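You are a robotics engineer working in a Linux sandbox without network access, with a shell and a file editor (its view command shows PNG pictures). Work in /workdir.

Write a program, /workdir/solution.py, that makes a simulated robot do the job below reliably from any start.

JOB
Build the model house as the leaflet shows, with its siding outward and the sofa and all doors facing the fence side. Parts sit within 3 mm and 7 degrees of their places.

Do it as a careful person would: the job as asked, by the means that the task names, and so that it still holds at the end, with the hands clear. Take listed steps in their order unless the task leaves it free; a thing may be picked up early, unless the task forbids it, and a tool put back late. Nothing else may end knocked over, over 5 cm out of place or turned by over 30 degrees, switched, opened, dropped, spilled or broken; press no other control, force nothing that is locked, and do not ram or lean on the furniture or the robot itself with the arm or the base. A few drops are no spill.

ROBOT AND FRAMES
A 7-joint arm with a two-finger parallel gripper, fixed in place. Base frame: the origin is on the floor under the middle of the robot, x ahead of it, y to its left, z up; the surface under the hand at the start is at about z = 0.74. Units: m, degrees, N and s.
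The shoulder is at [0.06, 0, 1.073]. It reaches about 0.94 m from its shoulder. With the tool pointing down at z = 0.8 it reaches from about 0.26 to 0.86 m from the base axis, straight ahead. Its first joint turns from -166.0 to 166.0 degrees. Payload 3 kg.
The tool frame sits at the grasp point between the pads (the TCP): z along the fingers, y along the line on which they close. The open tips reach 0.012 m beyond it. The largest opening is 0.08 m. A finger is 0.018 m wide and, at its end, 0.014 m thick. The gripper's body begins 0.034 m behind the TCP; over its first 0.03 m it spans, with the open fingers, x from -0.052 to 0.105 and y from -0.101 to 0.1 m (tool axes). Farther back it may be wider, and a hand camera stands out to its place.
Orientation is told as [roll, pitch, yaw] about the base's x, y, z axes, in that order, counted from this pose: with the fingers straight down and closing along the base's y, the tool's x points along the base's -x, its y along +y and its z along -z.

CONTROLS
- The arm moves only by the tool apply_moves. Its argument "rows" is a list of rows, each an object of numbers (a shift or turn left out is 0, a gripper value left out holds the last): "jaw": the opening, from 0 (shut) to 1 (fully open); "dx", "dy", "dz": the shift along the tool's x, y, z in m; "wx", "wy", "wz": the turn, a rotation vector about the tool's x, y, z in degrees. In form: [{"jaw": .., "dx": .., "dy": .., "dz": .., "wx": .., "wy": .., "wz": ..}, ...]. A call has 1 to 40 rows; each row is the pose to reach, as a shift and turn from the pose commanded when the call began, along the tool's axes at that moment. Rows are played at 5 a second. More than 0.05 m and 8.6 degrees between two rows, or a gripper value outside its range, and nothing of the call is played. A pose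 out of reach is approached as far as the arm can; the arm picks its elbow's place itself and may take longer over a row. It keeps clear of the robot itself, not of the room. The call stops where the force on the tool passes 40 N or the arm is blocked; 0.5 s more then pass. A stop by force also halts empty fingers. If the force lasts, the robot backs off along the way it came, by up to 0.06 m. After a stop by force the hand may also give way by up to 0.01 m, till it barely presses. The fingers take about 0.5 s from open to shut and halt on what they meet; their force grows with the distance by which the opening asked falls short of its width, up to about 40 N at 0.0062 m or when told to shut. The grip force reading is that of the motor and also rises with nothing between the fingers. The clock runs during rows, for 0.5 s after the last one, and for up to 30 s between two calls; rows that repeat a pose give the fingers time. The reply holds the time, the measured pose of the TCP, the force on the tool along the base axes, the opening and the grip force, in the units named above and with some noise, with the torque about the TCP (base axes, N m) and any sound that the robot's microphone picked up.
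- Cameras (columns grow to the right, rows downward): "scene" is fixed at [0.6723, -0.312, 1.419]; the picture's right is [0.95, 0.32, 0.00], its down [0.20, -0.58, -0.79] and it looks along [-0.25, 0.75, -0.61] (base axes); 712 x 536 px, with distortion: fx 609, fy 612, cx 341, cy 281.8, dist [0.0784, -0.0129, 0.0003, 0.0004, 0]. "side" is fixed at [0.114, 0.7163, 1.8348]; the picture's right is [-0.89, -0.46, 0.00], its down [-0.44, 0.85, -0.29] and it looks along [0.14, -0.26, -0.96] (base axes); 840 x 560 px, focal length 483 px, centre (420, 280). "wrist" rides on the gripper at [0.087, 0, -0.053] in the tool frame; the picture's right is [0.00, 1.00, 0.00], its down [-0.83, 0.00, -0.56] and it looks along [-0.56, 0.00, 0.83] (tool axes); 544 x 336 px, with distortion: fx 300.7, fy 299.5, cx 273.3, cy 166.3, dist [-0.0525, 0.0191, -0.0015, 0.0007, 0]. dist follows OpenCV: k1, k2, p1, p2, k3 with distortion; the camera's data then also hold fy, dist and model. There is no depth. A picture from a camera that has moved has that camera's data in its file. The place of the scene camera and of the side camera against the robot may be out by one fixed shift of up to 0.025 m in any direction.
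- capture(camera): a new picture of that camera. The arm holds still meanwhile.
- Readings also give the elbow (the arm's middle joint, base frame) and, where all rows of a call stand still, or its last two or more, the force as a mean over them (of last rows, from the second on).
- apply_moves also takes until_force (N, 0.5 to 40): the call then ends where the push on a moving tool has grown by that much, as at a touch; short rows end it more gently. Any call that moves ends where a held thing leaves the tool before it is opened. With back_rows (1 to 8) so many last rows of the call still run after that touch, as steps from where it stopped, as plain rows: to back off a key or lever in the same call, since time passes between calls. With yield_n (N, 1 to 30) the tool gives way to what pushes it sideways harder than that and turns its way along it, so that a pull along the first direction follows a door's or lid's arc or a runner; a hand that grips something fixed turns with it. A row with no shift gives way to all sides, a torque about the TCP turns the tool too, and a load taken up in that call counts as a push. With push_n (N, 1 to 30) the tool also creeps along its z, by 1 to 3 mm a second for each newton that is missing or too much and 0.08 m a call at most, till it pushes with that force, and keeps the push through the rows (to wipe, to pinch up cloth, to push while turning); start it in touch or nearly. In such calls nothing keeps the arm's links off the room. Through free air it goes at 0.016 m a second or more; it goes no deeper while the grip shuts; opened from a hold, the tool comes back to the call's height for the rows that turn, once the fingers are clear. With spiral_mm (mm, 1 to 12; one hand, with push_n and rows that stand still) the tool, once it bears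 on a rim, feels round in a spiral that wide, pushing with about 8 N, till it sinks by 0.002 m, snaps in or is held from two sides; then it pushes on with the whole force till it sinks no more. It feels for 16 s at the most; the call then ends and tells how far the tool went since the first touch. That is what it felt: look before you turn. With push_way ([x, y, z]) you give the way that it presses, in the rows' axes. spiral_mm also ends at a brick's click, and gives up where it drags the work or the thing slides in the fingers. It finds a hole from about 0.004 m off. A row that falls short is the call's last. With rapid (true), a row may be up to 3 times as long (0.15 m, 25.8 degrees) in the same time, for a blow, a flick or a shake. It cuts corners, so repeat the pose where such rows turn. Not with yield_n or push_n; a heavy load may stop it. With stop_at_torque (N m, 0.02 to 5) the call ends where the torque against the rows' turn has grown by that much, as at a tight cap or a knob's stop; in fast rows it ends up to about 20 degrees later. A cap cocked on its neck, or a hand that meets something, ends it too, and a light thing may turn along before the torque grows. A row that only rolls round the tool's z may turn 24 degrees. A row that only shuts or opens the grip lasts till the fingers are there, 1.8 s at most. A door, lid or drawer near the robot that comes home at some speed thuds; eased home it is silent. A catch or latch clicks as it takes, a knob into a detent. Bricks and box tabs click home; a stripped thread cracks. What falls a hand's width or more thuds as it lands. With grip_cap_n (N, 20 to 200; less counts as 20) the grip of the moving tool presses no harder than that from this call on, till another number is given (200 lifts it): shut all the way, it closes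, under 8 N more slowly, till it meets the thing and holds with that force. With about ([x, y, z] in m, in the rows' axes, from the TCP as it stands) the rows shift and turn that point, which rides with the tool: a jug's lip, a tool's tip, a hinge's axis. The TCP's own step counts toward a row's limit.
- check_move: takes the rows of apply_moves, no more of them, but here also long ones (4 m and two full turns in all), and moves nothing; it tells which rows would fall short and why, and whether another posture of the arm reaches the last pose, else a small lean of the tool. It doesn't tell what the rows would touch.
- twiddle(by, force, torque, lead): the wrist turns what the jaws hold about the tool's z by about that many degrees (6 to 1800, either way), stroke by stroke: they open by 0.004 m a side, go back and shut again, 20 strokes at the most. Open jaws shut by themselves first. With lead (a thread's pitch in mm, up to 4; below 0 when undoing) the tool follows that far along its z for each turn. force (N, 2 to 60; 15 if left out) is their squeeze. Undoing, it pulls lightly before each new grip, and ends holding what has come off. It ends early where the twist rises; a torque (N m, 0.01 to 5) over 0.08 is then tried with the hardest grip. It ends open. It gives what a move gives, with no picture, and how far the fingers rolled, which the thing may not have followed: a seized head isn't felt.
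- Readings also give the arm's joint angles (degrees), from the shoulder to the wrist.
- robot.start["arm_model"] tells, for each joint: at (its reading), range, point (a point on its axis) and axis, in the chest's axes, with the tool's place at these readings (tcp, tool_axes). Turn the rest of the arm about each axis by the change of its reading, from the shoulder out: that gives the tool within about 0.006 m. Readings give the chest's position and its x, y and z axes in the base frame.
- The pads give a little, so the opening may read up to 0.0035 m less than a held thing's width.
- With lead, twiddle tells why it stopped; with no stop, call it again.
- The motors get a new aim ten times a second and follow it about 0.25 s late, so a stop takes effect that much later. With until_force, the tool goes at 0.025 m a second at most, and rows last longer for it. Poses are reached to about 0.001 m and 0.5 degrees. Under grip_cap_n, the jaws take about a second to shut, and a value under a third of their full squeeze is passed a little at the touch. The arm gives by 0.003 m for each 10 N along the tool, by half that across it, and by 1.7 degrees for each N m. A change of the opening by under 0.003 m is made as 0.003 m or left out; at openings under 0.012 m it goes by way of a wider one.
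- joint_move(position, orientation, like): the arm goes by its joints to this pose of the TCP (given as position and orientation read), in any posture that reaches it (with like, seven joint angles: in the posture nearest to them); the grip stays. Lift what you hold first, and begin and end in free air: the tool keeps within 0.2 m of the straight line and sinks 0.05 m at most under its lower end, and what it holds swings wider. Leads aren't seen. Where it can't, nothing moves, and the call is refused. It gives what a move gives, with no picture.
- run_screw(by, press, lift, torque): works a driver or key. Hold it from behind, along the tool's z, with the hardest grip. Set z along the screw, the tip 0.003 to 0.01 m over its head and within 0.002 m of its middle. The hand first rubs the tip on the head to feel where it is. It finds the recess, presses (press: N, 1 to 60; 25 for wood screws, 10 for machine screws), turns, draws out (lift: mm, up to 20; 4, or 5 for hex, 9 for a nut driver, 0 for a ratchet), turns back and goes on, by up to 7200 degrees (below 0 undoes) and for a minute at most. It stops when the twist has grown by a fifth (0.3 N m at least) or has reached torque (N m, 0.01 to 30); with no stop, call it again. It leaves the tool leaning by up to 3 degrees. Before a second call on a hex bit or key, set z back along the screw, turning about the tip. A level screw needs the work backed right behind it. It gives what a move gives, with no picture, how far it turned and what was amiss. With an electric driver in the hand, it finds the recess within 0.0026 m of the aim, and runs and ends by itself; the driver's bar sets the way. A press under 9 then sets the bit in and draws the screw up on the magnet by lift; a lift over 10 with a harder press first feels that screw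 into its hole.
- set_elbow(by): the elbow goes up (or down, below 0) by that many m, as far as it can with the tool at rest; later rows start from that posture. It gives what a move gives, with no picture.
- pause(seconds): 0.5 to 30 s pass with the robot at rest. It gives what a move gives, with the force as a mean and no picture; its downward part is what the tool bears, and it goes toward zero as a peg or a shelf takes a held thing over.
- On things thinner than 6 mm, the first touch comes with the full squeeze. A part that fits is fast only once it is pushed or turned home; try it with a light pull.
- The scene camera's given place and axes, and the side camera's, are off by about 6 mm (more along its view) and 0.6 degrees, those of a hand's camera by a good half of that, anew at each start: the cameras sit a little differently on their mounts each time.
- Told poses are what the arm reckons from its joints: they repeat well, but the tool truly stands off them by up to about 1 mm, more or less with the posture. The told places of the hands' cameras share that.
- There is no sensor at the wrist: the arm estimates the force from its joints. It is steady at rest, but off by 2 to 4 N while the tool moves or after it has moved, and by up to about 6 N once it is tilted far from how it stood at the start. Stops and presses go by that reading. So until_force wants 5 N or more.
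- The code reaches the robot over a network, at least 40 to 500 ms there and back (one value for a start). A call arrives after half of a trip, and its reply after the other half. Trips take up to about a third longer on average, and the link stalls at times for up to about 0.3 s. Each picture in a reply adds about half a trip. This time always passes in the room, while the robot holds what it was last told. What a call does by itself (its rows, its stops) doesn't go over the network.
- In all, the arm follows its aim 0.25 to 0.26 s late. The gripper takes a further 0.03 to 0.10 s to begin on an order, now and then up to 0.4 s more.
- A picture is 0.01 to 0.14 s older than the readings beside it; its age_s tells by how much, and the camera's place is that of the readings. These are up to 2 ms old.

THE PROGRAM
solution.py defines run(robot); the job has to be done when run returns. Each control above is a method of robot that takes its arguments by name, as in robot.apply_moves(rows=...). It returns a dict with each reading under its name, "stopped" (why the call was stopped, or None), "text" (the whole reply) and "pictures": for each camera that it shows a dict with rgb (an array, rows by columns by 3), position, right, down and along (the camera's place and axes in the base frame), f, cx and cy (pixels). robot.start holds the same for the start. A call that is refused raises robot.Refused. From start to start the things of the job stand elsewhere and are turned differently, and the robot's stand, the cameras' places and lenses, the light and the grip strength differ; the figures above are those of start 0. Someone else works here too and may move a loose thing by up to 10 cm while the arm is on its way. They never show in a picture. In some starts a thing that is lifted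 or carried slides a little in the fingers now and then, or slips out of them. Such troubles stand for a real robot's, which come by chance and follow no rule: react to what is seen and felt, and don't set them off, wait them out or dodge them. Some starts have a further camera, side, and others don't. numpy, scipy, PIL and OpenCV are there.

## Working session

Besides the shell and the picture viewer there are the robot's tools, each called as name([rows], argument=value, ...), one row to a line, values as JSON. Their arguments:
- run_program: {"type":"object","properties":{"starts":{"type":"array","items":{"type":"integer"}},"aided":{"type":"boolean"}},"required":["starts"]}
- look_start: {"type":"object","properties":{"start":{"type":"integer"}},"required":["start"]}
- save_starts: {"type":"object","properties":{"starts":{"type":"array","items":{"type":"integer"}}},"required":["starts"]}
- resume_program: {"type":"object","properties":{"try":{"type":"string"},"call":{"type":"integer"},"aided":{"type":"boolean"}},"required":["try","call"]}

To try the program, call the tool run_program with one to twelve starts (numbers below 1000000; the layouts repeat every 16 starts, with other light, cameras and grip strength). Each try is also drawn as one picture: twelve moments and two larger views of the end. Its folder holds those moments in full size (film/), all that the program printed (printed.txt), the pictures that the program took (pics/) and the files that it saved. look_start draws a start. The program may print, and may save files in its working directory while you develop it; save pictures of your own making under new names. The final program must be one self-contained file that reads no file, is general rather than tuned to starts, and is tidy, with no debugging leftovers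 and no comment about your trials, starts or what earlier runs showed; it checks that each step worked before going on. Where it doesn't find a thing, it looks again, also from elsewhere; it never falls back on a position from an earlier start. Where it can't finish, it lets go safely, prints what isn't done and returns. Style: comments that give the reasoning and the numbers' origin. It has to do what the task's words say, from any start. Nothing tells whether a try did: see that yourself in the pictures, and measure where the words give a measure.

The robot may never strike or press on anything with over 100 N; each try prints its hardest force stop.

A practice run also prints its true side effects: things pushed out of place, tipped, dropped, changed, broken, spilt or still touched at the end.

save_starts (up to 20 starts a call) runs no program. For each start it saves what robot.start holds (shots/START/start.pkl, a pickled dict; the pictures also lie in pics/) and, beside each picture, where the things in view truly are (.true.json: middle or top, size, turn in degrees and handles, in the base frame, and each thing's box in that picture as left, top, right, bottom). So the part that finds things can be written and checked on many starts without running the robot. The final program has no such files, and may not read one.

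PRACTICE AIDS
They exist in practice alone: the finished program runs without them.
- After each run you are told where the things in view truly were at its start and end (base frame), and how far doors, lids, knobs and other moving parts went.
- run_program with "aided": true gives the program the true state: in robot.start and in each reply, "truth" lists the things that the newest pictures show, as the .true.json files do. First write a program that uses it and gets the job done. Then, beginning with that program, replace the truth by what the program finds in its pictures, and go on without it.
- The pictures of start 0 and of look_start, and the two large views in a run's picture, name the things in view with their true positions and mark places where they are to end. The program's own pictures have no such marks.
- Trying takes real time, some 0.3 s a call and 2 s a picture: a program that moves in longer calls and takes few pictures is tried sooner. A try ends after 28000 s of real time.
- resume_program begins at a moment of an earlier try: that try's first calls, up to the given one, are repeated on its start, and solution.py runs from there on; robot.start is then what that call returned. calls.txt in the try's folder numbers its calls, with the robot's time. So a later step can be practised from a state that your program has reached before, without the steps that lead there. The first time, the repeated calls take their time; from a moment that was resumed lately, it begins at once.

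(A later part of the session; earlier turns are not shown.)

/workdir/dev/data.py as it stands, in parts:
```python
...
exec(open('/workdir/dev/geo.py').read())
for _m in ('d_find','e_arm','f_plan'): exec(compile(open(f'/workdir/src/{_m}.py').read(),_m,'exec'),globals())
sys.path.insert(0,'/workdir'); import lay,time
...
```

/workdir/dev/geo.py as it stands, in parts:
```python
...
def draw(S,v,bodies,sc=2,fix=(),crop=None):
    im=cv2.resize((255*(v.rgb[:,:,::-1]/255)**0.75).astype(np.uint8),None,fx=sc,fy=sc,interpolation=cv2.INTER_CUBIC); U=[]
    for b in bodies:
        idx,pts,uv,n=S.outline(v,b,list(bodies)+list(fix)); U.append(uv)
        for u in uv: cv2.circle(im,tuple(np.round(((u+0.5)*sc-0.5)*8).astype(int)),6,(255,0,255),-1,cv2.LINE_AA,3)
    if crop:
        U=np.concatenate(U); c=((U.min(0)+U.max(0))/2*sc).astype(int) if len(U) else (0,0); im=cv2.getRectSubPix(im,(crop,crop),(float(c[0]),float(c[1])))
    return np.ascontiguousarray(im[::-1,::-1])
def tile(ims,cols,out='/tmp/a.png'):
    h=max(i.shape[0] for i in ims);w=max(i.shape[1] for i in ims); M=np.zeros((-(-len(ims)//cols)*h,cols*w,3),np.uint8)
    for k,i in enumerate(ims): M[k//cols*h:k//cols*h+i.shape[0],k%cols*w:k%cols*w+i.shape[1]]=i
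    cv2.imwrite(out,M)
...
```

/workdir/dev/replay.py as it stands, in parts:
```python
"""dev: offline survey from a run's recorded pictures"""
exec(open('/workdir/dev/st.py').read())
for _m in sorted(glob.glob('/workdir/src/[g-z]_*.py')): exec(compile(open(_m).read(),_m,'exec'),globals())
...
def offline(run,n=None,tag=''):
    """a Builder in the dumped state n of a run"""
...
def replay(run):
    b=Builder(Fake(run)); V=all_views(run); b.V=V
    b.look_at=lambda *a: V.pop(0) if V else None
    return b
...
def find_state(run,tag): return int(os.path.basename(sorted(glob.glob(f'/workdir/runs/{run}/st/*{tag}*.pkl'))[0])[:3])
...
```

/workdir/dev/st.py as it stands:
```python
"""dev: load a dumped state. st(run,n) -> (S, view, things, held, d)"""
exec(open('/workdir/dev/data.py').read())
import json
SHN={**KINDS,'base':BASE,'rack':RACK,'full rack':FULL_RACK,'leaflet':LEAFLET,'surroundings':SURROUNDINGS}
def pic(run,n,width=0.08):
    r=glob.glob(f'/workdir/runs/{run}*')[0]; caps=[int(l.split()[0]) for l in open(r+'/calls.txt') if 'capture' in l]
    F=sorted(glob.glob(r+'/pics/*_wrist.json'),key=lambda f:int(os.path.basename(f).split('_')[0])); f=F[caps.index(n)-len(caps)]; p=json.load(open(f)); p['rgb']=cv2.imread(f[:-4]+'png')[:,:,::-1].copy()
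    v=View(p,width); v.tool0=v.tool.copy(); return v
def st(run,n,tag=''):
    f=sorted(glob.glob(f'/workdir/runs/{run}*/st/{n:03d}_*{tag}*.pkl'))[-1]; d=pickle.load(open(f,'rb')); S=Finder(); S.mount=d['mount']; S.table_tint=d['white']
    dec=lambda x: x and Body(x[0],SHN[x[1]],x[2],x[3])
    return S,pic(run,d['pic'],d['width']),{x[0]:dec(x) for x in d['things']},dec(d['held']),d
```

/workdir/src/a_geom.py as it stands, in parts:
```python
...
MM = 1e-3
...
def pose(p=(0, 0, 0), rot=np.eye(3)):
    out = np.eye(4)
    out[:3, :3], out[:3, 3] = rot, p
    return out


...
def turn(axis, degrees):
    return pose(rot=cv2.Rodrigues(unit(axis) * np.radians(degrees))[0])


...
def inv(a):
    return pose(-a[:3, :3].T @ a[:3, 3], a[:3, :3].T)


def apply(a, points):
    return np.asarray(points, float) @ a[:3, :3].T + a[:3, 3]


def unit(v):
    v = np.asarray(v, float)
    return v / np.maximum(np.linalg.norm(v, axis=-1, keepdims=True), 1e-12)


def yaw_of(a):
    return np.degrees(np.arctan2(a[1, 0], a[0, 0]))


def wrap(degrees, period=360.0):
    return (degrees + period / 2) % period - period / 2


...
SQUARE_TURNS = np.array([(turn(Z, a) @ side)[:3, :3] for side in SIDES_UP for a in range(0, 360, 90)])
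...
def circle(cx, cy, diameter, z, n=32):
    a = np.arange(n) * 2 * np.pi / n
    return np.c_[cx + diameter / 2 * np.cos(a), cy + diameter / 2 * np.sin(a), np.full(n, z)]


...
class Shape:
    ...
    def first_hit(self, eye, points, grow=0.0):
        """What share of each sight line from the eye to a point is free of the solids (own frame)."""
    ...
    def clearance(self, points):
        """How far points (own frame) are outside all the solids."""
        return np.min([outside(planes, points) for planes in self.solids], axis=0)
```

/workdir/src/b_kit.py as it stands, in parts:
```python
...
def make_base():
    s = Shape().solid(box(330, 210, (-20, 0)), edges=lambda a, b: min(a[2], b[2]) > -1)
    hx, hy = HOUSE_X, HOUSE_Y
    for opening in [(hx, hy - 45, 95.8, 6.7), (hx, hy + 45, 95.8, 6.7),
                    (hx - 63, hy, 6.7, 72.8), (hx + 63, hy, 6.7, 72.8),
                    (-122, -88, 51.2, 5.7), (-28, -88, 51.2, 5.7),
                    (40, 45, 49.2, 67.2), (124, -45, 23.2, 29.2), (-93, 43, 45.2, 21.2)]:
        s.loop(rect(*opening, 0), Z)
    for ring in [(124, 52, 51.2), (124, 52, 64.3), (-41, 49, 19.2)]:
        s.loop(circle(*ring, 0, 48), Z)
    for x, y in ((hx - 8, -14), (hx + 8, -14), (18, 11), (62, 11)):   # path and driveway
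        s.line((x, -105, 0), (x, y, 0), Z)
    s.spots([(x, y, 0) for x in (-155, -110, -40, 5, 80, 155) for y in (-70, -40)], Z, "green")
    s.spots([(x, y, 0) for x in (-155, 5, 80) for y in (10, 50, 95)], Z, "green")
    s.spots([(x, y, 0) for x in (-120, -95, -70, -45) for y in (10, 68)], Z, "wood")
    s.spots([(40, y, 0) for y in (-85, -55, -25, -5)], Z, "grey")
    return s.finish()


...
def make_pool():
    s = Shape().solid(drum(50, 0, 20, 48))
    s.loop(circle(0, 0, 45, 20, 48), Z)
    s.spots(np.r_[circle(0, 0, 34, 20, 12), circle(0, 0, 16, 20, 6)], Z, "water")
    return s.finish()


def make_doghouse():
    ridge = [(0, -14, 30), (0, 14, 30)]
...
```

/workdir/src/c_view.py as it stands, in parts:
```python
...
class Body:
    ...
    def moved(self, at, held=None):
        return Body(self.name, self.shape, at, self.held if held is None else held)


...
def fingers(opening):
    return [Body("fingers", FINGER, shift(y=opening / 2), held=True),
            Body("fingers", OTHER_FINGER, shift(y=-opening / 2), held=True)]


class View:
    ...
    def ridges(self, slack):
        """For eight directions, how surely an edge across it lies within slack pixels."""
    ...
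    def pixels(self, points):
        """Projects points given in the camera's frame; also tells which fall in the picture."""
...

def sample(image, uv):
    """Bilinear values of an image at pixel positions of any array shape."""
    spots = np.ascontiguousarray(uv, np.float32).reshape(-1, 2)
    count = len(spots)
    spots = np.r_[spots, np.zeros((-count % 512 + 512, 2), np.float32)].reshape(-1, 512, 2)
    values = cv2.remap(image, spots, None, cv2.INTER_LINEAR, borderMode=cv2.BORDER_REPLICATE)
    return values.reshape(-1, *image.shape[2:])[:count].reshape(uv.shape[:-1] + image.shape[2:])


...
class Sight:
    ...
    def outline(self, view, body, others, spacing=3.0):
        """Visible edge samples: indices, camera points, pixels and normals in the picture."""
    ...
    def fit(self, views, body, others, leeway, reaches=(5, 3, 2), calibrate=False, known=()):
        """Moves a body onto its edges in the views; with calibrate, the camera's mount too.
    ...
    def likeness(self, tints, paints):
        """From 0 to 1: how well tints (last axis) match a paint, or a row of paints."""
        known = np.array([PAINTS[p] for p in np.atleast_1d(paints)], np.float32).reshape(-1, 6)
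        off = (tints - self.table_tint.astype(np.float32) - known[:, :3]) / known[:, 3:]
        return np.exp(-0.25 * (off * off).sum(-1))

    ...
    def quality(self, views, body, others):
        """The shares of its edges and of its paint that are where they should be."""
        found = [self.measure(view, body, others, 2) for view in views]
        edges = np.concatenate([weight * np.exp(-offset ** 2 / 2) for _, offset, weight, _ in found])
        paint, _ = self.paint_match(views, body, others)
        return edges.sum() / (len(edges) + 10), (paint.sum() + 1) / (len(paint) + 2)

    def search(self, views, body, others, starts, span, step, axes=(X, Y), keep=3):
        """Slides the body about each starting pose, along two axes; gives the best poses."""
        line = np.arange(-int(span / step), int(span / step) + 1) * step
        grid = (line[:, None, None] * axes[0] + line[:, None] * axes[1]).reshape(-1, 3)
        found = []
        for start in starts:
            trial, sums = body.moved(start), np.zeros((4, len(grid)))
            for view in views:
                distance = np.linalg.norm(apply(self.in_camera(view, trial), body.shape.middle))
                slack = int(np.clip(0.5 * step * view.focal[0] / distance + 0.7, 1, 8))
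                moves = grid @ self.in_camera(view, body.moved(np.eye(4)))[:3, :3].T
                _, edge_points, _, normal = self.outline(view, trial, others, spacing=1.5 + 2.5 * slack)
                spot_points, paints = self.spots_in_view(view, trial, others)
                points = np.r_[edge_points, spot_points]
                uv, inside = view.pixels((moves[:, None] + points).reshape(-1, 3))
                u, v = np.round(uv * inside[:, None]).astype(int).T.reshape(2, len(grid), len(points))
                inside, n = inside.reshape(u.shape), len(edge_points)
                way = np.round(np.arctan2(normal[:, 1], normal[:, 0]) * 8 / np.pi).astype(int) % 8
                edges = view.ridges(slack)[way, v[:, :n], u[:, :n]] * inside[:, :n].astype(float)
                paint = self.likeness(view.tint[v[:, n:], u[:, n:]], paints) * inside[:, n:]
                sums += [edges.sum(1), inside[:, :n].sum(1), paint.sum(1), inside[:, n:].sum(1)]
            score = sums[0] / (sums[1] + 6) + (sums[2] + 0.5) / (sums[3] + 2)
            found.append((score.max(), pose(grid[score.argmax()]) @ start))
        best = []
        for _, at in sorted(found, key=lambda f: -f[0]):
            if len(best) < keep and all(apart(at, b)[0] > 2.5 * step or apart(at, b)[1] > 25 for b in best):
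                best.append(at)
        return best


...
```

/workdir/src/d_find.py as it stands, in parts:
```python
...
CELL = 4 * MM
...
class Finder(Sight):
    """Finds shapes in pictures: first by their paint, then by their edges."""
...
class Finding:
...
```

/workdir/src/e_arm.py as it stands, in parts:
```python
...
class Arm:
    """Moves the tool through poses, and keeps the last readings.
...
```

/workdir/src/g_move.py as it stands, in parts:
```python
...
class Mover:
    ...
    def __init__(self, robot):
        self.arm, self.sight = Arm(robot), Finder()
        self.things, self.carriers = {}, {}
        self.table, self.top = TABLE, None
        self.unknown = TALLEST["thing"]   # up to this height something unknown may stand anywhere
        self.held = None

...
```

View /tmp/a.png

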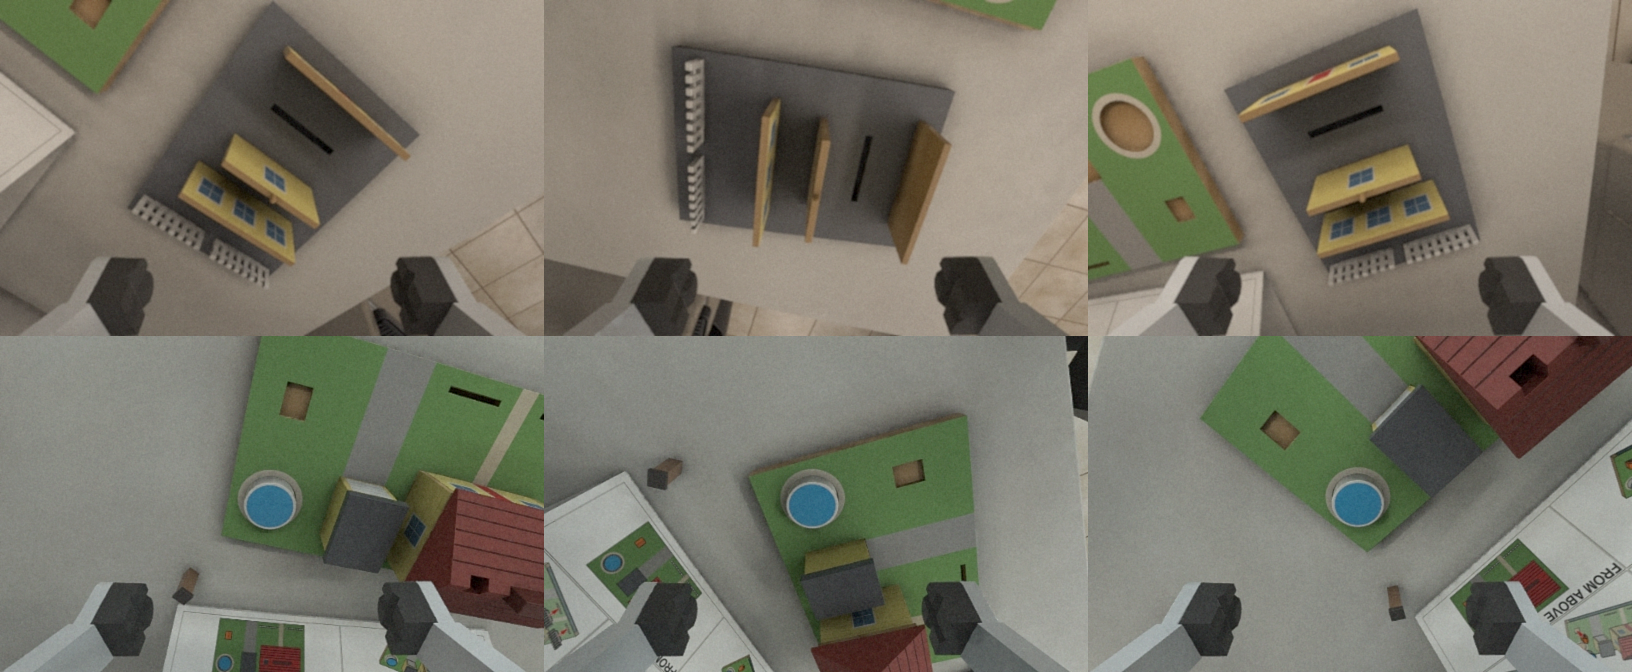

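```bash
cd /workdir && cp -r src bak/src_018pre && cat > src/d_trace.py <<'E'
# ---------------------------------------------------------------- finding a part that has fallen
# It may lie any way, on anything. So many thousand poses are tried against
# whatever the pictures show that the known things don't explain.

@functools.cache
def coat_of(shape, count=700):
    """Points on a shape's surface with their normals and paints; any leading share is spread evenly."""
    hulls, dice = [ConvexHull(corners) for corners in shape.corners], np.random.default_rng(0)
    faces = np.concatenate([hull.points[hull.simplices] for hull in hulls])
    areas = np.linalg.norm(np.cross(faces[:, 1] - faces[:, 0], faces[:, 2] - faces[:, 0]), axis=1) / 2
    pick = dice.choice(len(faces), 8 * count, p=areas / areas.sum())
    points = (dice.dirichlet(np.ones(3), len(pick))[..., None] * faces[pick]).sum(1)
    normals = np.concatenate([hull.equations[:, :3] for hull in hulls])[pick]
    bare = shape.clearance(points + 0.2 * MM * normals) > 0
    coat, order, free = np.c_[points, 0.01 * normals][bare], [0], np.inf
    while len(order) < count:
        free = np.minimum(free, np.linalg.norm(coat - coat[order[-1]], axis=1))
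        order.append(free.argmax())
    nearest = cKDTree(np.c_[shape.spot_points, 0.01 * shape.spot_normals] * [1, 1, 1, 3, 3, 3]).query(
        coat[order] * [1, 1, 1, 3, 3, 3])[1]
    return coat[order, :3], coat[order, 3:] / 0.01, shape.spot_paints[nearest], areas.sum() * bare.mean()


def cast(eye, ends, bodies):
    """For each sight line, the share of it that is free, and the index of the body that it meets."""
    shares = np.array([body.shape.first_hit(apply(inv(body.at), eye), apply(inv(body.at), ends)) for body in bodies])
    return shares.min(0), shares.argmin(0)


def carried(poses, points):
    """Points at each of many poses, as (axis, pose, point)."""
    return (poses[:, :3, :3] @ points.T + poses[:, :3, 3:]).transpose(1, 0, 2)


class Ground:
    """The heights of the known things round a point."""

    def __init__(self, bodies, centre, span, floor):
        self.corner, line = centre[:2] - span, np.arange(0, 2 * span, CELL)
        self.cells = np.stack(np.meshgrid(*(self.corner[:, None] + line), [floor], indexing="ij"), -1)[:, :, 0]
        eye = np.r_[centre[:2], floor + 100]   # so far up that its sight lines are upright
        self.cells[..., 2] += 100 * (1 - cast(eye, self.cells.reshape(-1, 3), bodies)[0].reshape(len(line), -1))
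        # Worn down by a cell, so that what touches a wall's side doesn't count as lying on its top.
        self.heights = ndimage.minimum_filter(self.cells[..., 2], 3)

    def gaps(self, poses, points):
        """How far the points at each pose are from touching down."""
        x, y, z = carried(poses, points)
        i, j = (np.clip(np.round((a - low) / CELL).astype(int), 0, len(self.heights) - 1)
                for a, low in zip((x, y), self.corner))
        return (z - self.heights[i, j]).min(1)


class Backdrop:
    """A picture, at half size, as evidence for a shape against the known things."""
    DOUBT = 0.1       # how alike a paint counts at worst
    CHANCE = 0.25     # what a line scores in the ridges by chance
    EDGE_WORTH = 0.012   # an edge found weighs as much as a strip of paint this wide

    def __init__(self, sight, view, shape, others):
        self.view, self.shape, self.camera = view, shape, view.tool @ sight.mount
        others = [body.moved(view.tool @ body.at, False) if body.held else body
                  for body in [*others, *fingers(view.opening)]]
        tint = view.tint[::2, ::2].reshape(-1, 3)
        size = view.tint[::2, ::2].shape[:2]
        lens = np.r_[np.c_[np.diag(view.focal), view.centre], [[0, 0, 1]]]
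        rays = cv2.undistortPoints(2.0 * np.indices(size)[::-1].reshape(2, -1).T[:, None].copy(), lens, view.dist)
        rays = np.c_[rays[:, 0], np.ones(len(tint))] @ self.camera[:3, :3].T
        depth, met = cast(self.camera[:3, 3], self.camera[:3, 3] + rays, others)
        explained, plain = np.zeros((2, len(tint)), np.float32)
        known_edges = np.zeros((8, *size), np.uint8)
        for k, body in enumerate(others):
            own = np.flatnonzero((met == k) & (depth < 1))
            if len(own) and body.shape.paints:
                points = apply(inv(body.at), self.camera[:3, 3] + depth[own, None] * rays[own])
                spots = cKDTree(body.shape.spot_points).query(points, k=4)[1]
                for paint in set(body.shape.spot_paints):
                    near = (body.shape.spot_paints == paint)[spots].any(1)
                    explained[own] = np.maximum(explained[own], near * sight.likeness(tint[own], paint))
                plain[own] = 1
                _, _, uv, normal = sight.outline(view, body, others, spacing=2)
                for aside in (-1, 0, 1):
                    known_edges[(way_of(normal) + aside) % 8, *(uv[:, ::-1] / 2).astype(int).T] = 1
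        square = np.ones((3, 3), np.uint8)
        explained, plain = cv2.dilate(explained.reshape(size), square), cv2.erode(plain.reshape(size), square)
        self.depth = cv2.dilate(depth.reshape(size).astype(np.float32), square)
        self.paints, self.paint_of = np.unique(coat_of(shape)[2], return_inverse=True)
        self.colour = np.array([np.log((sight.likeness(tint, paint).reshape(size) + self.DOUBT)
                                       / (explained + self.DOUBT)) * plain for paint in self.paints])
        self.open = plain * (1 - np.array([cv2.dilate(mask, square) for mask in known_edges]))
        self.edges = {slack: (view.ridges(slack)[:, ::2, ::2] - self.CHANCE) * self.open for slack in (2, 4)}

    def lookup(self, points):
        """Rows and columns of camera points (axis first), whether they are in sight, and their pixels."""
        uv, inside = self.view.pixels(points.reshape(3, -1).T)
        column, row = (uv.T * inside / 2 + 0.5).astype(int).reshape(2, *points.shape[1:])
        inside = inside.reshape(row.shape) & (points[2] < self.depth[row, column] + 2 * MM)
        return row, column, inside

    def oddness(self, points):
        """How much the picture looks like a piece of the shape at these points; NaN where they are hidden."""
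        image = np.maximum(self.colour.max(0), 0) + 2 * np.maximum(self.edges[2].max(0), 0)
        row, column, inside = self.lookup(apply(inv(self.camera), points).T)
        return np.where(inside, image[row, column], np.nan)

    def score(self, poses, count, slack):
        """The evidence for each pose, from so many samples of paint and of edge."""
        shape, poses = self.shape, (inv(self.camera) @ poses).astype(np.float32)
        eyes = -(poses[:, None, :3, 3] @ poses[:, :3, :3])[:, 0]
        towards = unit(eyes - shape.middle)
        points, normals, _, area = coat_of(shape)
        row, column, inside = self.lookup(carried(poses, points[:count]))
        paint = self.colour[self.paint_of[:count], row, column] * inside * np.maximum(towards @ normals[:count].T, 0)
        k = np.argsort(shape.rank)[:count]
        f1, f2 = (eyes @ n[k].T - (n[k] * shape.points[k]).sum(1) > 0 for n in (shape.n1, shape.n2))
        points, ahead = carried(poses, shape.sharp[k]), (poses[:, :3, :3] @ shape.along[k].T).transpose(1, 0, 2)
        ahead = ahead[:2] - points[:2] * ahead[2] / points[2]
        row, column, inside = self.lookup(points)
        edges = self.edges[slack][way_of(np.stack([-ahead[1], ahead[0]], -1)), row, column] * np.hypot(*ahead)
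        edges = edges * inside * ((f1 != f2) | (f1 & ~shape.rim_only[k]))
        return paint.mean(1) + edges.mean(1) * len(shape.points) * MM * self.EDGE_WORTH / area


class Tracer(Finder):
    """Finds a part however it lies."""
    dice = np.random.default_rng(0)

    def scattered(self, backdrops, shape, ground, count):
        """Poses of all kinds that rest on the ground where the pictures show something odd."""
        width = np.sort(shape.high - shape.low)[1]
        odd = np.array([b.oddness(ground.cells.reshape(-1, 3) + 0.2 * width * Z) for b in backdrops])
        odd = (np.nansum(odd, 0) / (np.isfinite(odd).sum(0) + 1)).reshape(ground.heights.shape)
        odd = ndimage.gaussian_filter(odd, width / CELL / 3).ravel() ** 4 + 1e-12
        poses = np.tile(np.eye(4), (count, 1, 1))
        # Half of them lie level on a side; the others lean, as against something.
        lean = self.dice.normal(size=(count, 3)) * [0.35, 0.35, 0] * (np.arange(count) % 2)[:, None]
        turns = Rotation.from_rotvec(lean) * Rotation.from_rotvec(np.outer(self.dice.uniform(0, 2 * np.pi, count), Z))
        poses[:, :3, :3] = turns.as_matrix() @ self.dice.choice(SQUARE_TURNS, count)
        poses[:, :3, 3] = (self.dice.choice(ground.cells.reshape(-1, 3), count, p=odd / odd.sum())
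                           - poses[:, :3, :3] @ shape.middle)
        poses[:, 2, 3] -= ground.gaps(poses, np.r_[shape.hull[::1 + len(shape.hull) // 30], coat_of(shape)[0][:40]])
        return poses

    def shaken(self, poses, shape, size, copies):
        """Copies of each pose, moved at random by about this size; the first copy stays."""
        moves = self.dice.normal(size=(len(poses), copies, 6)) * size * np.repeat([1, 1 / shape.radius], 3)
        moves *= self.dice.uniform(0.2, 1.5, (len(poses), copies, 1))
        moves[:, ::2, 2:5] = moves[:, 0] = 0
        out = np.repeat(poses[:, None], copies, axis=1)
        out[..., :3, :3] = Rotation.from_rotvec(moves[..., 3:].reshape(-1, 3)).as_matrix().reshape(
            -1, copies, 3, 3) @ out[..., :3, :3]
        out[..., :3, 3] += moves[..., :3] + (poses[:, None, :3, :3] - out[..., :3, :3]) @ shape.middle
        return out

    def trace(self, views, body, others, ground, hints):
        """Findings of a part, the best first. hints: poses that it is likely to have."""
        shape = body.shape
        backdrops = [Backdrop(self, view, shape, others) for view in views]

        def score(poses, count, slack):
            return np.concatenate([sum(b.score(some, count, slack) for b in backdrops)
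                                   for some in np.array_split(poses, 1 + len(poses) * count // 100000)])

        def bettered(poses, keep, size, count, slack):
            poses = poses[np.argsort(-score(poses, count, slack))[:keep]]
            for shrink in (1, 1, 0.8, 0.8, 0.6, 0.6, 0.45, 0.45):
                tries = self.shaken(poses, shape, shrink * size, 24)
                best = score(tries.reshape(-1, 4, 4), count, slack).reshape(len(poses), -1).argmax(1)
                poses = tries[np.arange(len(poses)), best]
            return poses[np.argsort(-score(poses, count, slack))]

        def with_flips(poses):
            """A part turned over in its own outline looks much the same."""
            sizes = shape.high - shape.low
            flips = [pose(shape.middle) @ pose(-rot @ shape.middle, rot) for rot in SQUARE_TURNS
                     if (np.abs(np.abs(rot @ sizes) - sizes) < 0.45 * sizes).all()]
            return (poses[:, None] @ np.array(flips)).reshape(-1, 4, 4)

        coarse = 2 * MM + shape.radius / 12
        poses = bettered(self.scattered(backdrops, shape, ground, 30000), 80, coarse, 100, 4)
        poses = bettered(np.r_[with_flips(distinct(poses, shape, 5)), hints], 60, 0.6 * coarse, 250, 4)
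        poses = bettered(distinct(poses, shape, 10), 10, 0.25 * coarse, 700, 2)
        fitted = [self.fit(views, body.moved(at), others, (2, 2, 2, 3, 3, 3), (3, 2))[0]
                  for at in distinct(poses, shape, 4)]
        scores = score(np.array([b.at for b in fitted]), 700, 2)
        self.scores = np.sort(scores)[::-1]
        return [Finding(fitted[k], *self.quality(views, fitted[k], others)) for k in np.argsort(-scores)]


def misplacement(shape, at, goal):
    """How far a part is from another pose, or from one that looks the same: as a pose in that one's frame."""
    off = inv(goal) @ at
    yaw = yaw_of(off)
    return turn(Z, (wrap(yaw, shape.period) if shape.period else 0) - yaw) @ off


def distinct(poses, shape, count):
    """The first few of these poses that really differ."""
    out = []
    for at in poses:
        offs = (misplacement(shape, at, other) for other in out)
        if len(out) < count and all(np.abs(apply(off, shape.hull) - shape.hull).max() > 0.3 * shape.radius
                                    for off in offs):
            out.append(at)
    return np.array(out)
E
PYTHONPATH=. python - <<'E'
from dev.ed import *
sub('src/c_view.py','''                way = np.round(np.arctan2(normal[:, 1], normal[:, 0]) * 8 / np.pi).astype(int) % 8
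                edges = view.ridges(slack)[way, v[:, :n], u[:, :n]] * inside[:, :n].astype(float)
''','''                edges = view.ridges(slack)[way_of(normal), v[:, :n], u[:, :n]] * inside[:, :n].astype(float)
''')
sub('src/c_view.py','''def sample(image, uv):''','''def way_of(normal):
    """Which of a View's eight ridge pictures holds the edges with these normals."""
    return np.round(np.arctan2(normal[..., 1], normal[..., 0]) * 8 / np.pi).astype(int) % 8


def sample(image, uv):''')
sub('src/b_kit.py','''    s.spots([(40, y, 0) for y in (-85, -55, -25, -5)], Z, "grey")
''','''    s.spots([(40, y, 0) for y in (-85, -55, -25, -5)], Z, "grey")
    s.spots([(40, 30, 0), (40, 60, 0), (124, 52, 0), (124, -45, 0)], Z, "wood")   # the recesses' floors
''')
sub('src/b_kit.py','''    s.spots(np.r_[circle(0, 0, 34, 20, 12), circle(0, 0, 16, 20, 6)], Z, "water")
''','''    s.spots(np.r_[circle(0, 0, 34, 20, 12), circle(0, 0, 16, 20, 6)], Z, "water")
    s.spots(circle(0, 0, 34, 0, 6), -Z, "white")
    for p in circle(0, 0, 50, 10, 8):
        s.spots(p, unit(p * [1, 1, 0]), "white")
''')
sub('src/g_move.py','Arm(robot), Finder()','Arm(robot), Tracer()')
sub('dev/data.py',"('d_find','e_arm','f_plan')","('d_find','d_trace','e_arm','f_plan')")
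sub('dev/st.py','S=Finder()','S=Tracer()')
E
cat > /tmp/t.py <<'E'
exec(open('/workdir/dev/replay.py').read())
ims=[]
for run,ns in (('017_start9',(88,90,92)),('017_start2',(203,205,207)),('017_start7',(175,177,179))):
    b=offline(run,find_state(run,'_drop.'[:-1]+'.'[:0]),'drop'); old=b.held.moved(b.arm.at@b.held.at,False); b.held=None
    V=[st(run,n,'dropview')[1] for n in ns]; others=b.others()+[b.top]
    t0=time.time(); g=Ground(others,apply(old.at,old.shape.middle),0.2,b.table); t1=time.time()
    F=b.sight.trace(V,old,others,g,np.array([old.at])); print(run,old.name,'%.1f %.1f'%(t1-t0,time.time()-t1),b.sight.scores)
    for f in F: print('   e%.2f p%.2f'%(f.edges,f.paint),apply(f.body.at,old.shape.middle),f.body.at[2,:3])
    B=Backdrop(b.sight,V[0],old.shape,others)
    ims+= [draw(b.sight,V[0],[F[0].body],sc=1), cv2.resize(cv2.cvtColor(np.clip(128+50*B.colour.max(0),0,255).astype(np.uint8),cv2.COLOR_GRAY2BGR),(544,336)),cv2.resize(cv2.cvtColor(np.clip(100+200*B.edges[2].max(0),0,255).astype(np.uint8),cv2.COLOR_GRAY2BGR),(544,336))]
tile(ims,3)
E
sed -n 50,61p dev/geo.py; python /tmp/t.py
```

```text
def draw(S,v,bodies,sc=2,fix=(),crop=None):
    im=cv2.resize((255*(v.rgb[:,:,::-1]/255)**0.75).astype(np.uint8),None,fx=sc,fy=sc,interpolation=cv2.INTER_CUBIC); U=[]
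    for b in bodies:
        idx,pts,uv,n=S.outline(v,b,list(bodies)+list(fix)); U.append(uv)
        for u in uv: cv2.circle(im,tuple(np.round(((u+0.5)*sc-0.5)*8).astype(int)),6,(255,0,255),-1,cv2.LINE_AA,3)
    if crop:
        U=np.concatenate(U); c=((U.min(0)+U.max(0))/2*sc).astype(int) if len(U) else (0,0); im=cv2.getRectSubPix(im,(crop,crop),(float(c[0]),float(c[1])))
    return np.ascontiguousarray(im[::-1,::-1])
def tile(ims,cols,out='/tmp/a.png'):
    h=max(i.shape[0] for i in ims);w=max(i.shape[1] for i in ims); M=np.zeros((-(-len(ims)//cols)*h,cols*w,3),np.uint8)
    for k,i in enumerate(ims): M[k//cols*h:k//cols*h+i.shape[0],k%cols*w:k%cols*w+i.shape[1]]=i
    cv2.imwrite(out,M)
017_start9 wall 3 0.0 5.6 [1.117 0.923 0.795 0.625]
   e0.88 p0.90 [0.526 0.508 0.789] [-0.     0.001  1.   ]
   e0.74 p0.81 [0.526 0.508 0.789] [-0.003 -0.01  -1.   ]
   e0.36 p0.65 [0.525 0.508 0.784] [-0.162  0.001 -0.987]
   e0.87 p0.34 [0.526 0.508 0.789] [-0.002 -0.001  1.   ]
017_start2 pool 0.0 5.5 [1.851 1.836 1.76  0.645]
   e0.91 p0.89 [0.39  0.386 0.764] [ 0.009 -0.011  1.   ]
   e0.92 p0.89 [0.39  0.385 0.764] [-0.016 -0.003  1.   ]
   e0.55 p0.89 [0.388 0.382 0.773] [-0.066  0.086  0.994]
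   e0.79 p0.22 [0.389 0.384 0.763] [-0.009  0.127 -0.992]
017_start7 house roof 0.0 5.2 [2.187 2.17  1.88  1.309]
   e0.33 p0.88 [0.472 0.202 0.768] [-0.013  0.093  0.996]
   e0.47 p0.88 [0.469 0.204 0.767] [-0.011 -0.033  0.999]
   e0.36 p0.88 [0.464 0.209 0.727] [ 0.042 -0.18  -0.983]
   e0.29 p0.84 [0.465 0.202 0.718] [ 0.148 -0.001 -0.989]
```

View /tmp/a.png

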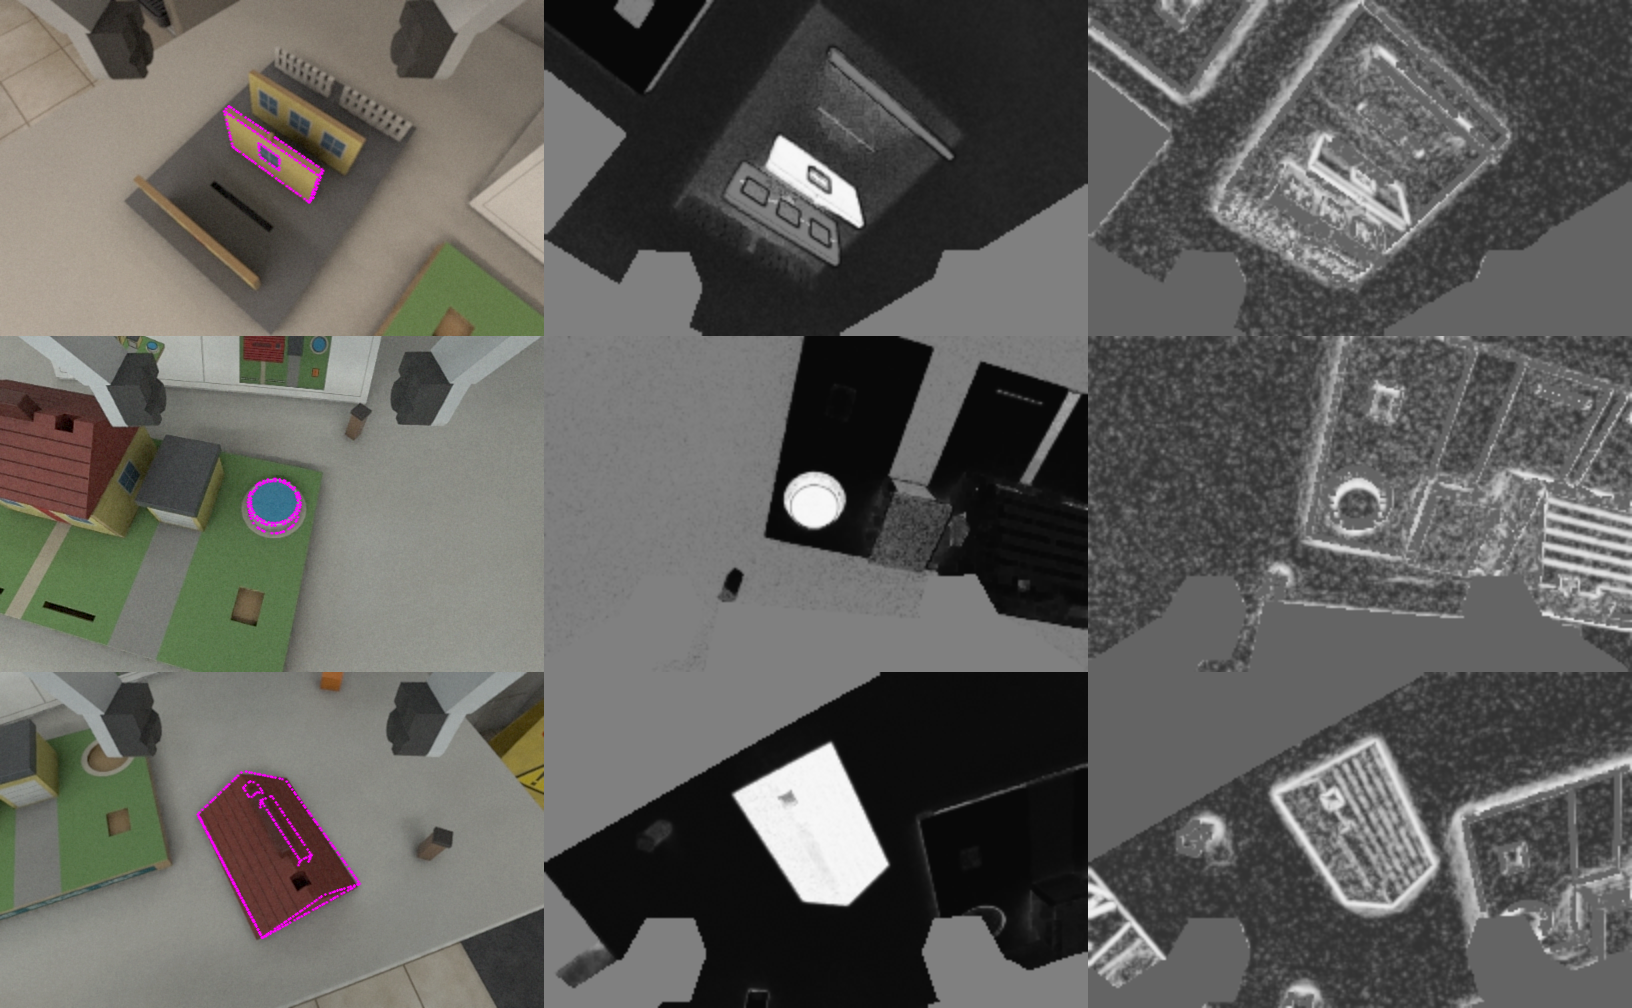

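```bash
cd /workdir && PYTHONPATH=. python - <<'E'
from dev.ed import *
cut('src/d_trace.py','class Ground:','class Backdrop:','''class Ground:
    """The heights of the known things round a point."""

    def __init__(self, bodies, centre, span, floor):
        self.corner, self.floor, line = centre[:2] - span, floor, np.arange(0, 2 * span, CELL)
        self.cells = np.stack(np.meshgrid(*(self.corner[:, None] + line), [floor], indexing="ij"), -1)[:, :, 0]
        eye = np.r_[centre[:2], floor + 100]   # so far up that its sight lines are upright
        self.cells[..., 2] += 100 * (1 - cast(eye, self.cells.reshape(-1, 3), bodies)[0].reshape(len(line), -1))
        # A point within a cell of a wall's side may lie beside that wall or on it.
        self.low, self.high = (f(self.cells[..., 2], 3) for f in (ndimage.minimum_filter, ndimage.maximum_filter))

    def gaps(self, poses, shape):
        """How far a shape at each pose is over the things at most and at least, and over the table."""
        x, y, z = carried(poses, np.r_[shape.hull[::1 + len(shape.hull) // 24], coat_of(shape)[0][:60]])
        i, j = (np.clip(np.round((a - low) / CELL).astype(int), 0, len(self.low) - 1)
                for a, low in zip((x, y), self.corner))
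        return (z - self.low[i, j]).min(1), (z - self.high[i, j]).min(1), z.min(1) - self.floor

    def amiss(self, poses, shape, entry):
        """By how much each pose floats, or sinks in deeper than a slot would let it."""
        most, least, table = self.gaps(poses, shape)
        return np.maximum(0, np.max([least - 2 * MM, -most - entry - 1 * MM, -table - 1 * MM], axis=0))


''')
sub('src/d_trace.py','''ground.heights.shape)''','''ground.low.shape)''')
sub('src/d_trace.py','''ground.gaps(poses, np.r_[shape.hull[::1 + len(shape.hull) // 30], coat_of(shape)[0][:40]])''','''ground.gaps(poses, shape)[0]''')
cut('src/d_trace.py','    def trace(self','def misplacement','''    def trace(self, views, body, others, ground, hints, entry):
        """The best Finding of a part. hints: poses that it is likely to have; entry: how deep it may sit."""
        shape, sizes = body.shape, body.shape.high - body.shape.low
        backdrops = [Backdrop(self, view, shape, others) for view in views]
        # A part turned over within its own outline looks much the same.
        flips = np.array([pose(shape.middle - rot @ shape.middle, rot) for rot in SQUARE_TURNS
                          if (np.abs(np.abs(rot @ sizes) - sizes) < 0.45 * sizes).all()])

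        def score(poses, count, slack):
            return np.concatenate([sum(b.score(some, count, slack) for b in backdrops)
                                   - ground.amiss(some, shape, entry) / (20 * MM)
                                   for some in np.array_split(poses, 1 + len(poses) * count // 100000)])

        def bettered(poses, keep, size, count, slack):
            poses = poses[np.argsort(-score(poses, count, slack))[:keep]]
            for shrink in (1, 1, 0.8, 0.8, 0.6, 0.6, 0.45, 0.45):
                tries = self.shaken(poses, shape, shrink * size, 24)
                best = score(tries.reshape(-1, 4, 4), count, slack).reshape(len(poses), -1).argmax(1)
                poses = tries[np.arange(len(poses)), best]
            return poses[np.argsort(-score(poses, count, slack))]

        def best_fit(poses):
            bodies = [self.fit(views, body.moved(at), others, (3, 3, 3, 4, 4, 4), (5, 3, 2))[0] for at in poses]
            found = [Finding(b, *self.quality(views, b, others)) for b in bodies]
            totals = score(np.array([b.at for b in bodies]), 700, 2) + [f.merit for f in found]
            self.log = sorted([(round(t, 2), round(f.edges, 2), round(f.paint, 2)) for t, f in zip(totals, found)])[::-1]
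            return found[totals.argmax()]

        coarse = 2 * MM + shape.radius / 12
        poses = bettered(self.scattered(backdrops, shape, ground, 30000), 80, coarse, 100, 4)
        poses = np.r_[(distinct(poses, shape, 5)[:, None] @ flips).reshape(-1, 4, 4), hints]
        poses = bettered(distinct(bettered(poses, 60, 0.6 * coarse, 250, 4), shape, 10), 10, 0.25 * coarse, 700, 2)
        best = best_fit(distinct(poses, shape, 4)).body.at
        poses = bettered(distinct(best @ flips, shape, 24), 5, 0.25 * coarse, 700, 2)
        return best_fit([best, *poses])


''')
E
cat > /tmp/t.py <<'E'
exec(open('/workdir/dev/replay.py').read())
ims=[]
for run,ns in (('017_start9',(88,90,92)),('017_start2',(203,205,207)),('017_start7',(175,177,179))):
    b=offline(run,find_state(run,'_drop.'[:-1]+'.'[:0]),'drop'); old=b.held.moved(b.arm.at@b.held.at,False); b.held=None
    V=[st(run,n,'dropview')[1] for n in ns]; others=b.others()+[b.top]
    t0=time.time(); g=Ground(others,apply(old.at,old.shape.middle),0.2,b.table); t1=time.time()
    f=b.sight.trace(V,old,others,g,np.array([old.at]),0.008); print(run,old.name,'%.1f %.1f'%(t1-t0,time.time()-t1),np.array(b.sight.log).tolist())
    print('   e%.2f p%.2f'%(f.edges,f.paint),apply(f.body.at,old.shape.middle),f.body.at[2,:3],yaw_of(f.body.at))
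E
python /tmp/t.py
```

```text
017_start9 wall 3 0.0 6.2 [[2.89, 0.88, 0.8999999761581421], [2.89, 0.88, 0.8999999761581421], [2.51, 0.75, 0.8299999833106995], [1.83, 0.87, 0.3400000035762787], [1.41, 0.83, 0.10000000149011612], [1.38, 0.42, 0.6700000166893005]]
   e0.88 p0.90 [0.526 0.508 0.789] [-0.     0.001  1.   ] -81.46585325383285
017_start2 pool 0.0 5.4 [[3.68, 0.92, 0.8999999761581421], [3.67, 0.92, 0.8999999761581421], [1.61, 0.89, 0.18000000715255737]]
   e0.92 p0.90 [0.39  0.385 0.764] [-0.014 -0.009  1.   ] 24.209221772115352
017_start7 house roof 0.0 5.9 [[3.72, 0.66, 0.8799999952316284], [3.72, 0.66, 0.8799999952316284], [3.47, 0.49, 0.8899999856948853], [1.37, 0.31, 0.7699999809265137], [1.3, 0.3, 0.800000011920929], [0.29, 0.07, 0.8299999833106995]]
   e0.66 p0.88 [0.467 0.205 0.768] [-0.007  0.008  1.   ] -125.98583202653283
```

```bash
cd /workdir && python - <<'E'
import re,glob,numpy as np
for key in ('see_carrier base','see_carrier rack','PLACED','see_part','see_held'):
    v=[]
    for f in glob.glob('runs/01[4-7]*/log.txt'):
        for l in open(f):
            if key in l:
                m=re.search(r'e(\d\.\d\d) p(\d\.\d\d)',l); e,p=float(m[1]),float(m[2]); v.append((round(e+min(p,1.7*e),2),e,p,f[5:16],l.split()[0],l.split(key)[1].split(' e')[0]))
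    v.sort(); print(key,len(v)); [print('   ',x) for x in v[:6]]
E
```

```text
see_carrier base 252
    (1.0, 0.37, 0.86, '017_start1/', '[132', '')
    (1.22, 0.72, 0.5, '017_start6/', '[173', '')
    (1.31, 0.81, 0.5, '017_start1/', '[143', '')
    (1.33, 0.83, 0.5, '017_start0/', '[169', '')
    (1.33, 0.83, 0.5, '017_start2/', '[188', '')
    (1.34, 0.88, 0.46, '017_start6/', '[123', '')
see_carrier rack 10
    (0.76, 0.28, 0.79, '017_start3/', '[266', '')
    (1.28, 0.59, 0.69, '017_start3/', '[260', '')
    (1.67, 0.93, 0.74, '017_start1/', '[236', '')
    (1.67, 0.94, 0.73, '017_start3/', '[237', '')
    (1.68, 0.92, 0.76, '017_start3/', '[231', '')
    (1.68, 0.93, 0.75, '017_start1/', '[230', '')
PLACED 101
    (1.13, 0.7, 0.43, '017_start6/', '[61', ' heater')
    (1.14, 0.7, 0.44, '017_start1/', '[61', ' heater')
    (1.17, 0.78, 0.39, '017_start6/', '[251', ' fence 2')
    (1.21, 0.72, 0.49, '017_start9/', '[80', ' wall 2')
    (1.22, 0.79, 0.43, '017_start6/', '[79', ' wall 2')
    (1.26, 0.57, 0.69, '017_start9/', '[66', ' heater')
see_part 69
    (0.16, 0.06, 0.73, '017_start7/', '[133', '')
    (0.43, 0.16, 0.46, '017_start2/', '[177', '')
    (0.49, 0.18, 0.84, '017_start6/', '[283', '')
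    (0.54, 0.2, 0.77, '017_start6/', '[276', '')
    (0.65, 0.24, 0.77, '017_start6/', '[262', '')
    (0.68, 0.25, 0.75, '017_start6/', '[269', '')
see_held 141
    (0.32, 0.12, 0.71, '017_start0/', '[216', '')
    (0.46, 0.17, 0.44, '017_start0/', '[220', '')
    (0.62, 0.23, 0.54, '017_start0/', '[229', '')
    (0.65, 0.24, 0.46, '017_start0/', '[243', '')
    (0.68, 0.25, 0.49, '017_start0/', '[224', '')
    (0.73, 0.27, 0.53, '017_start0/', '[238', '')
```

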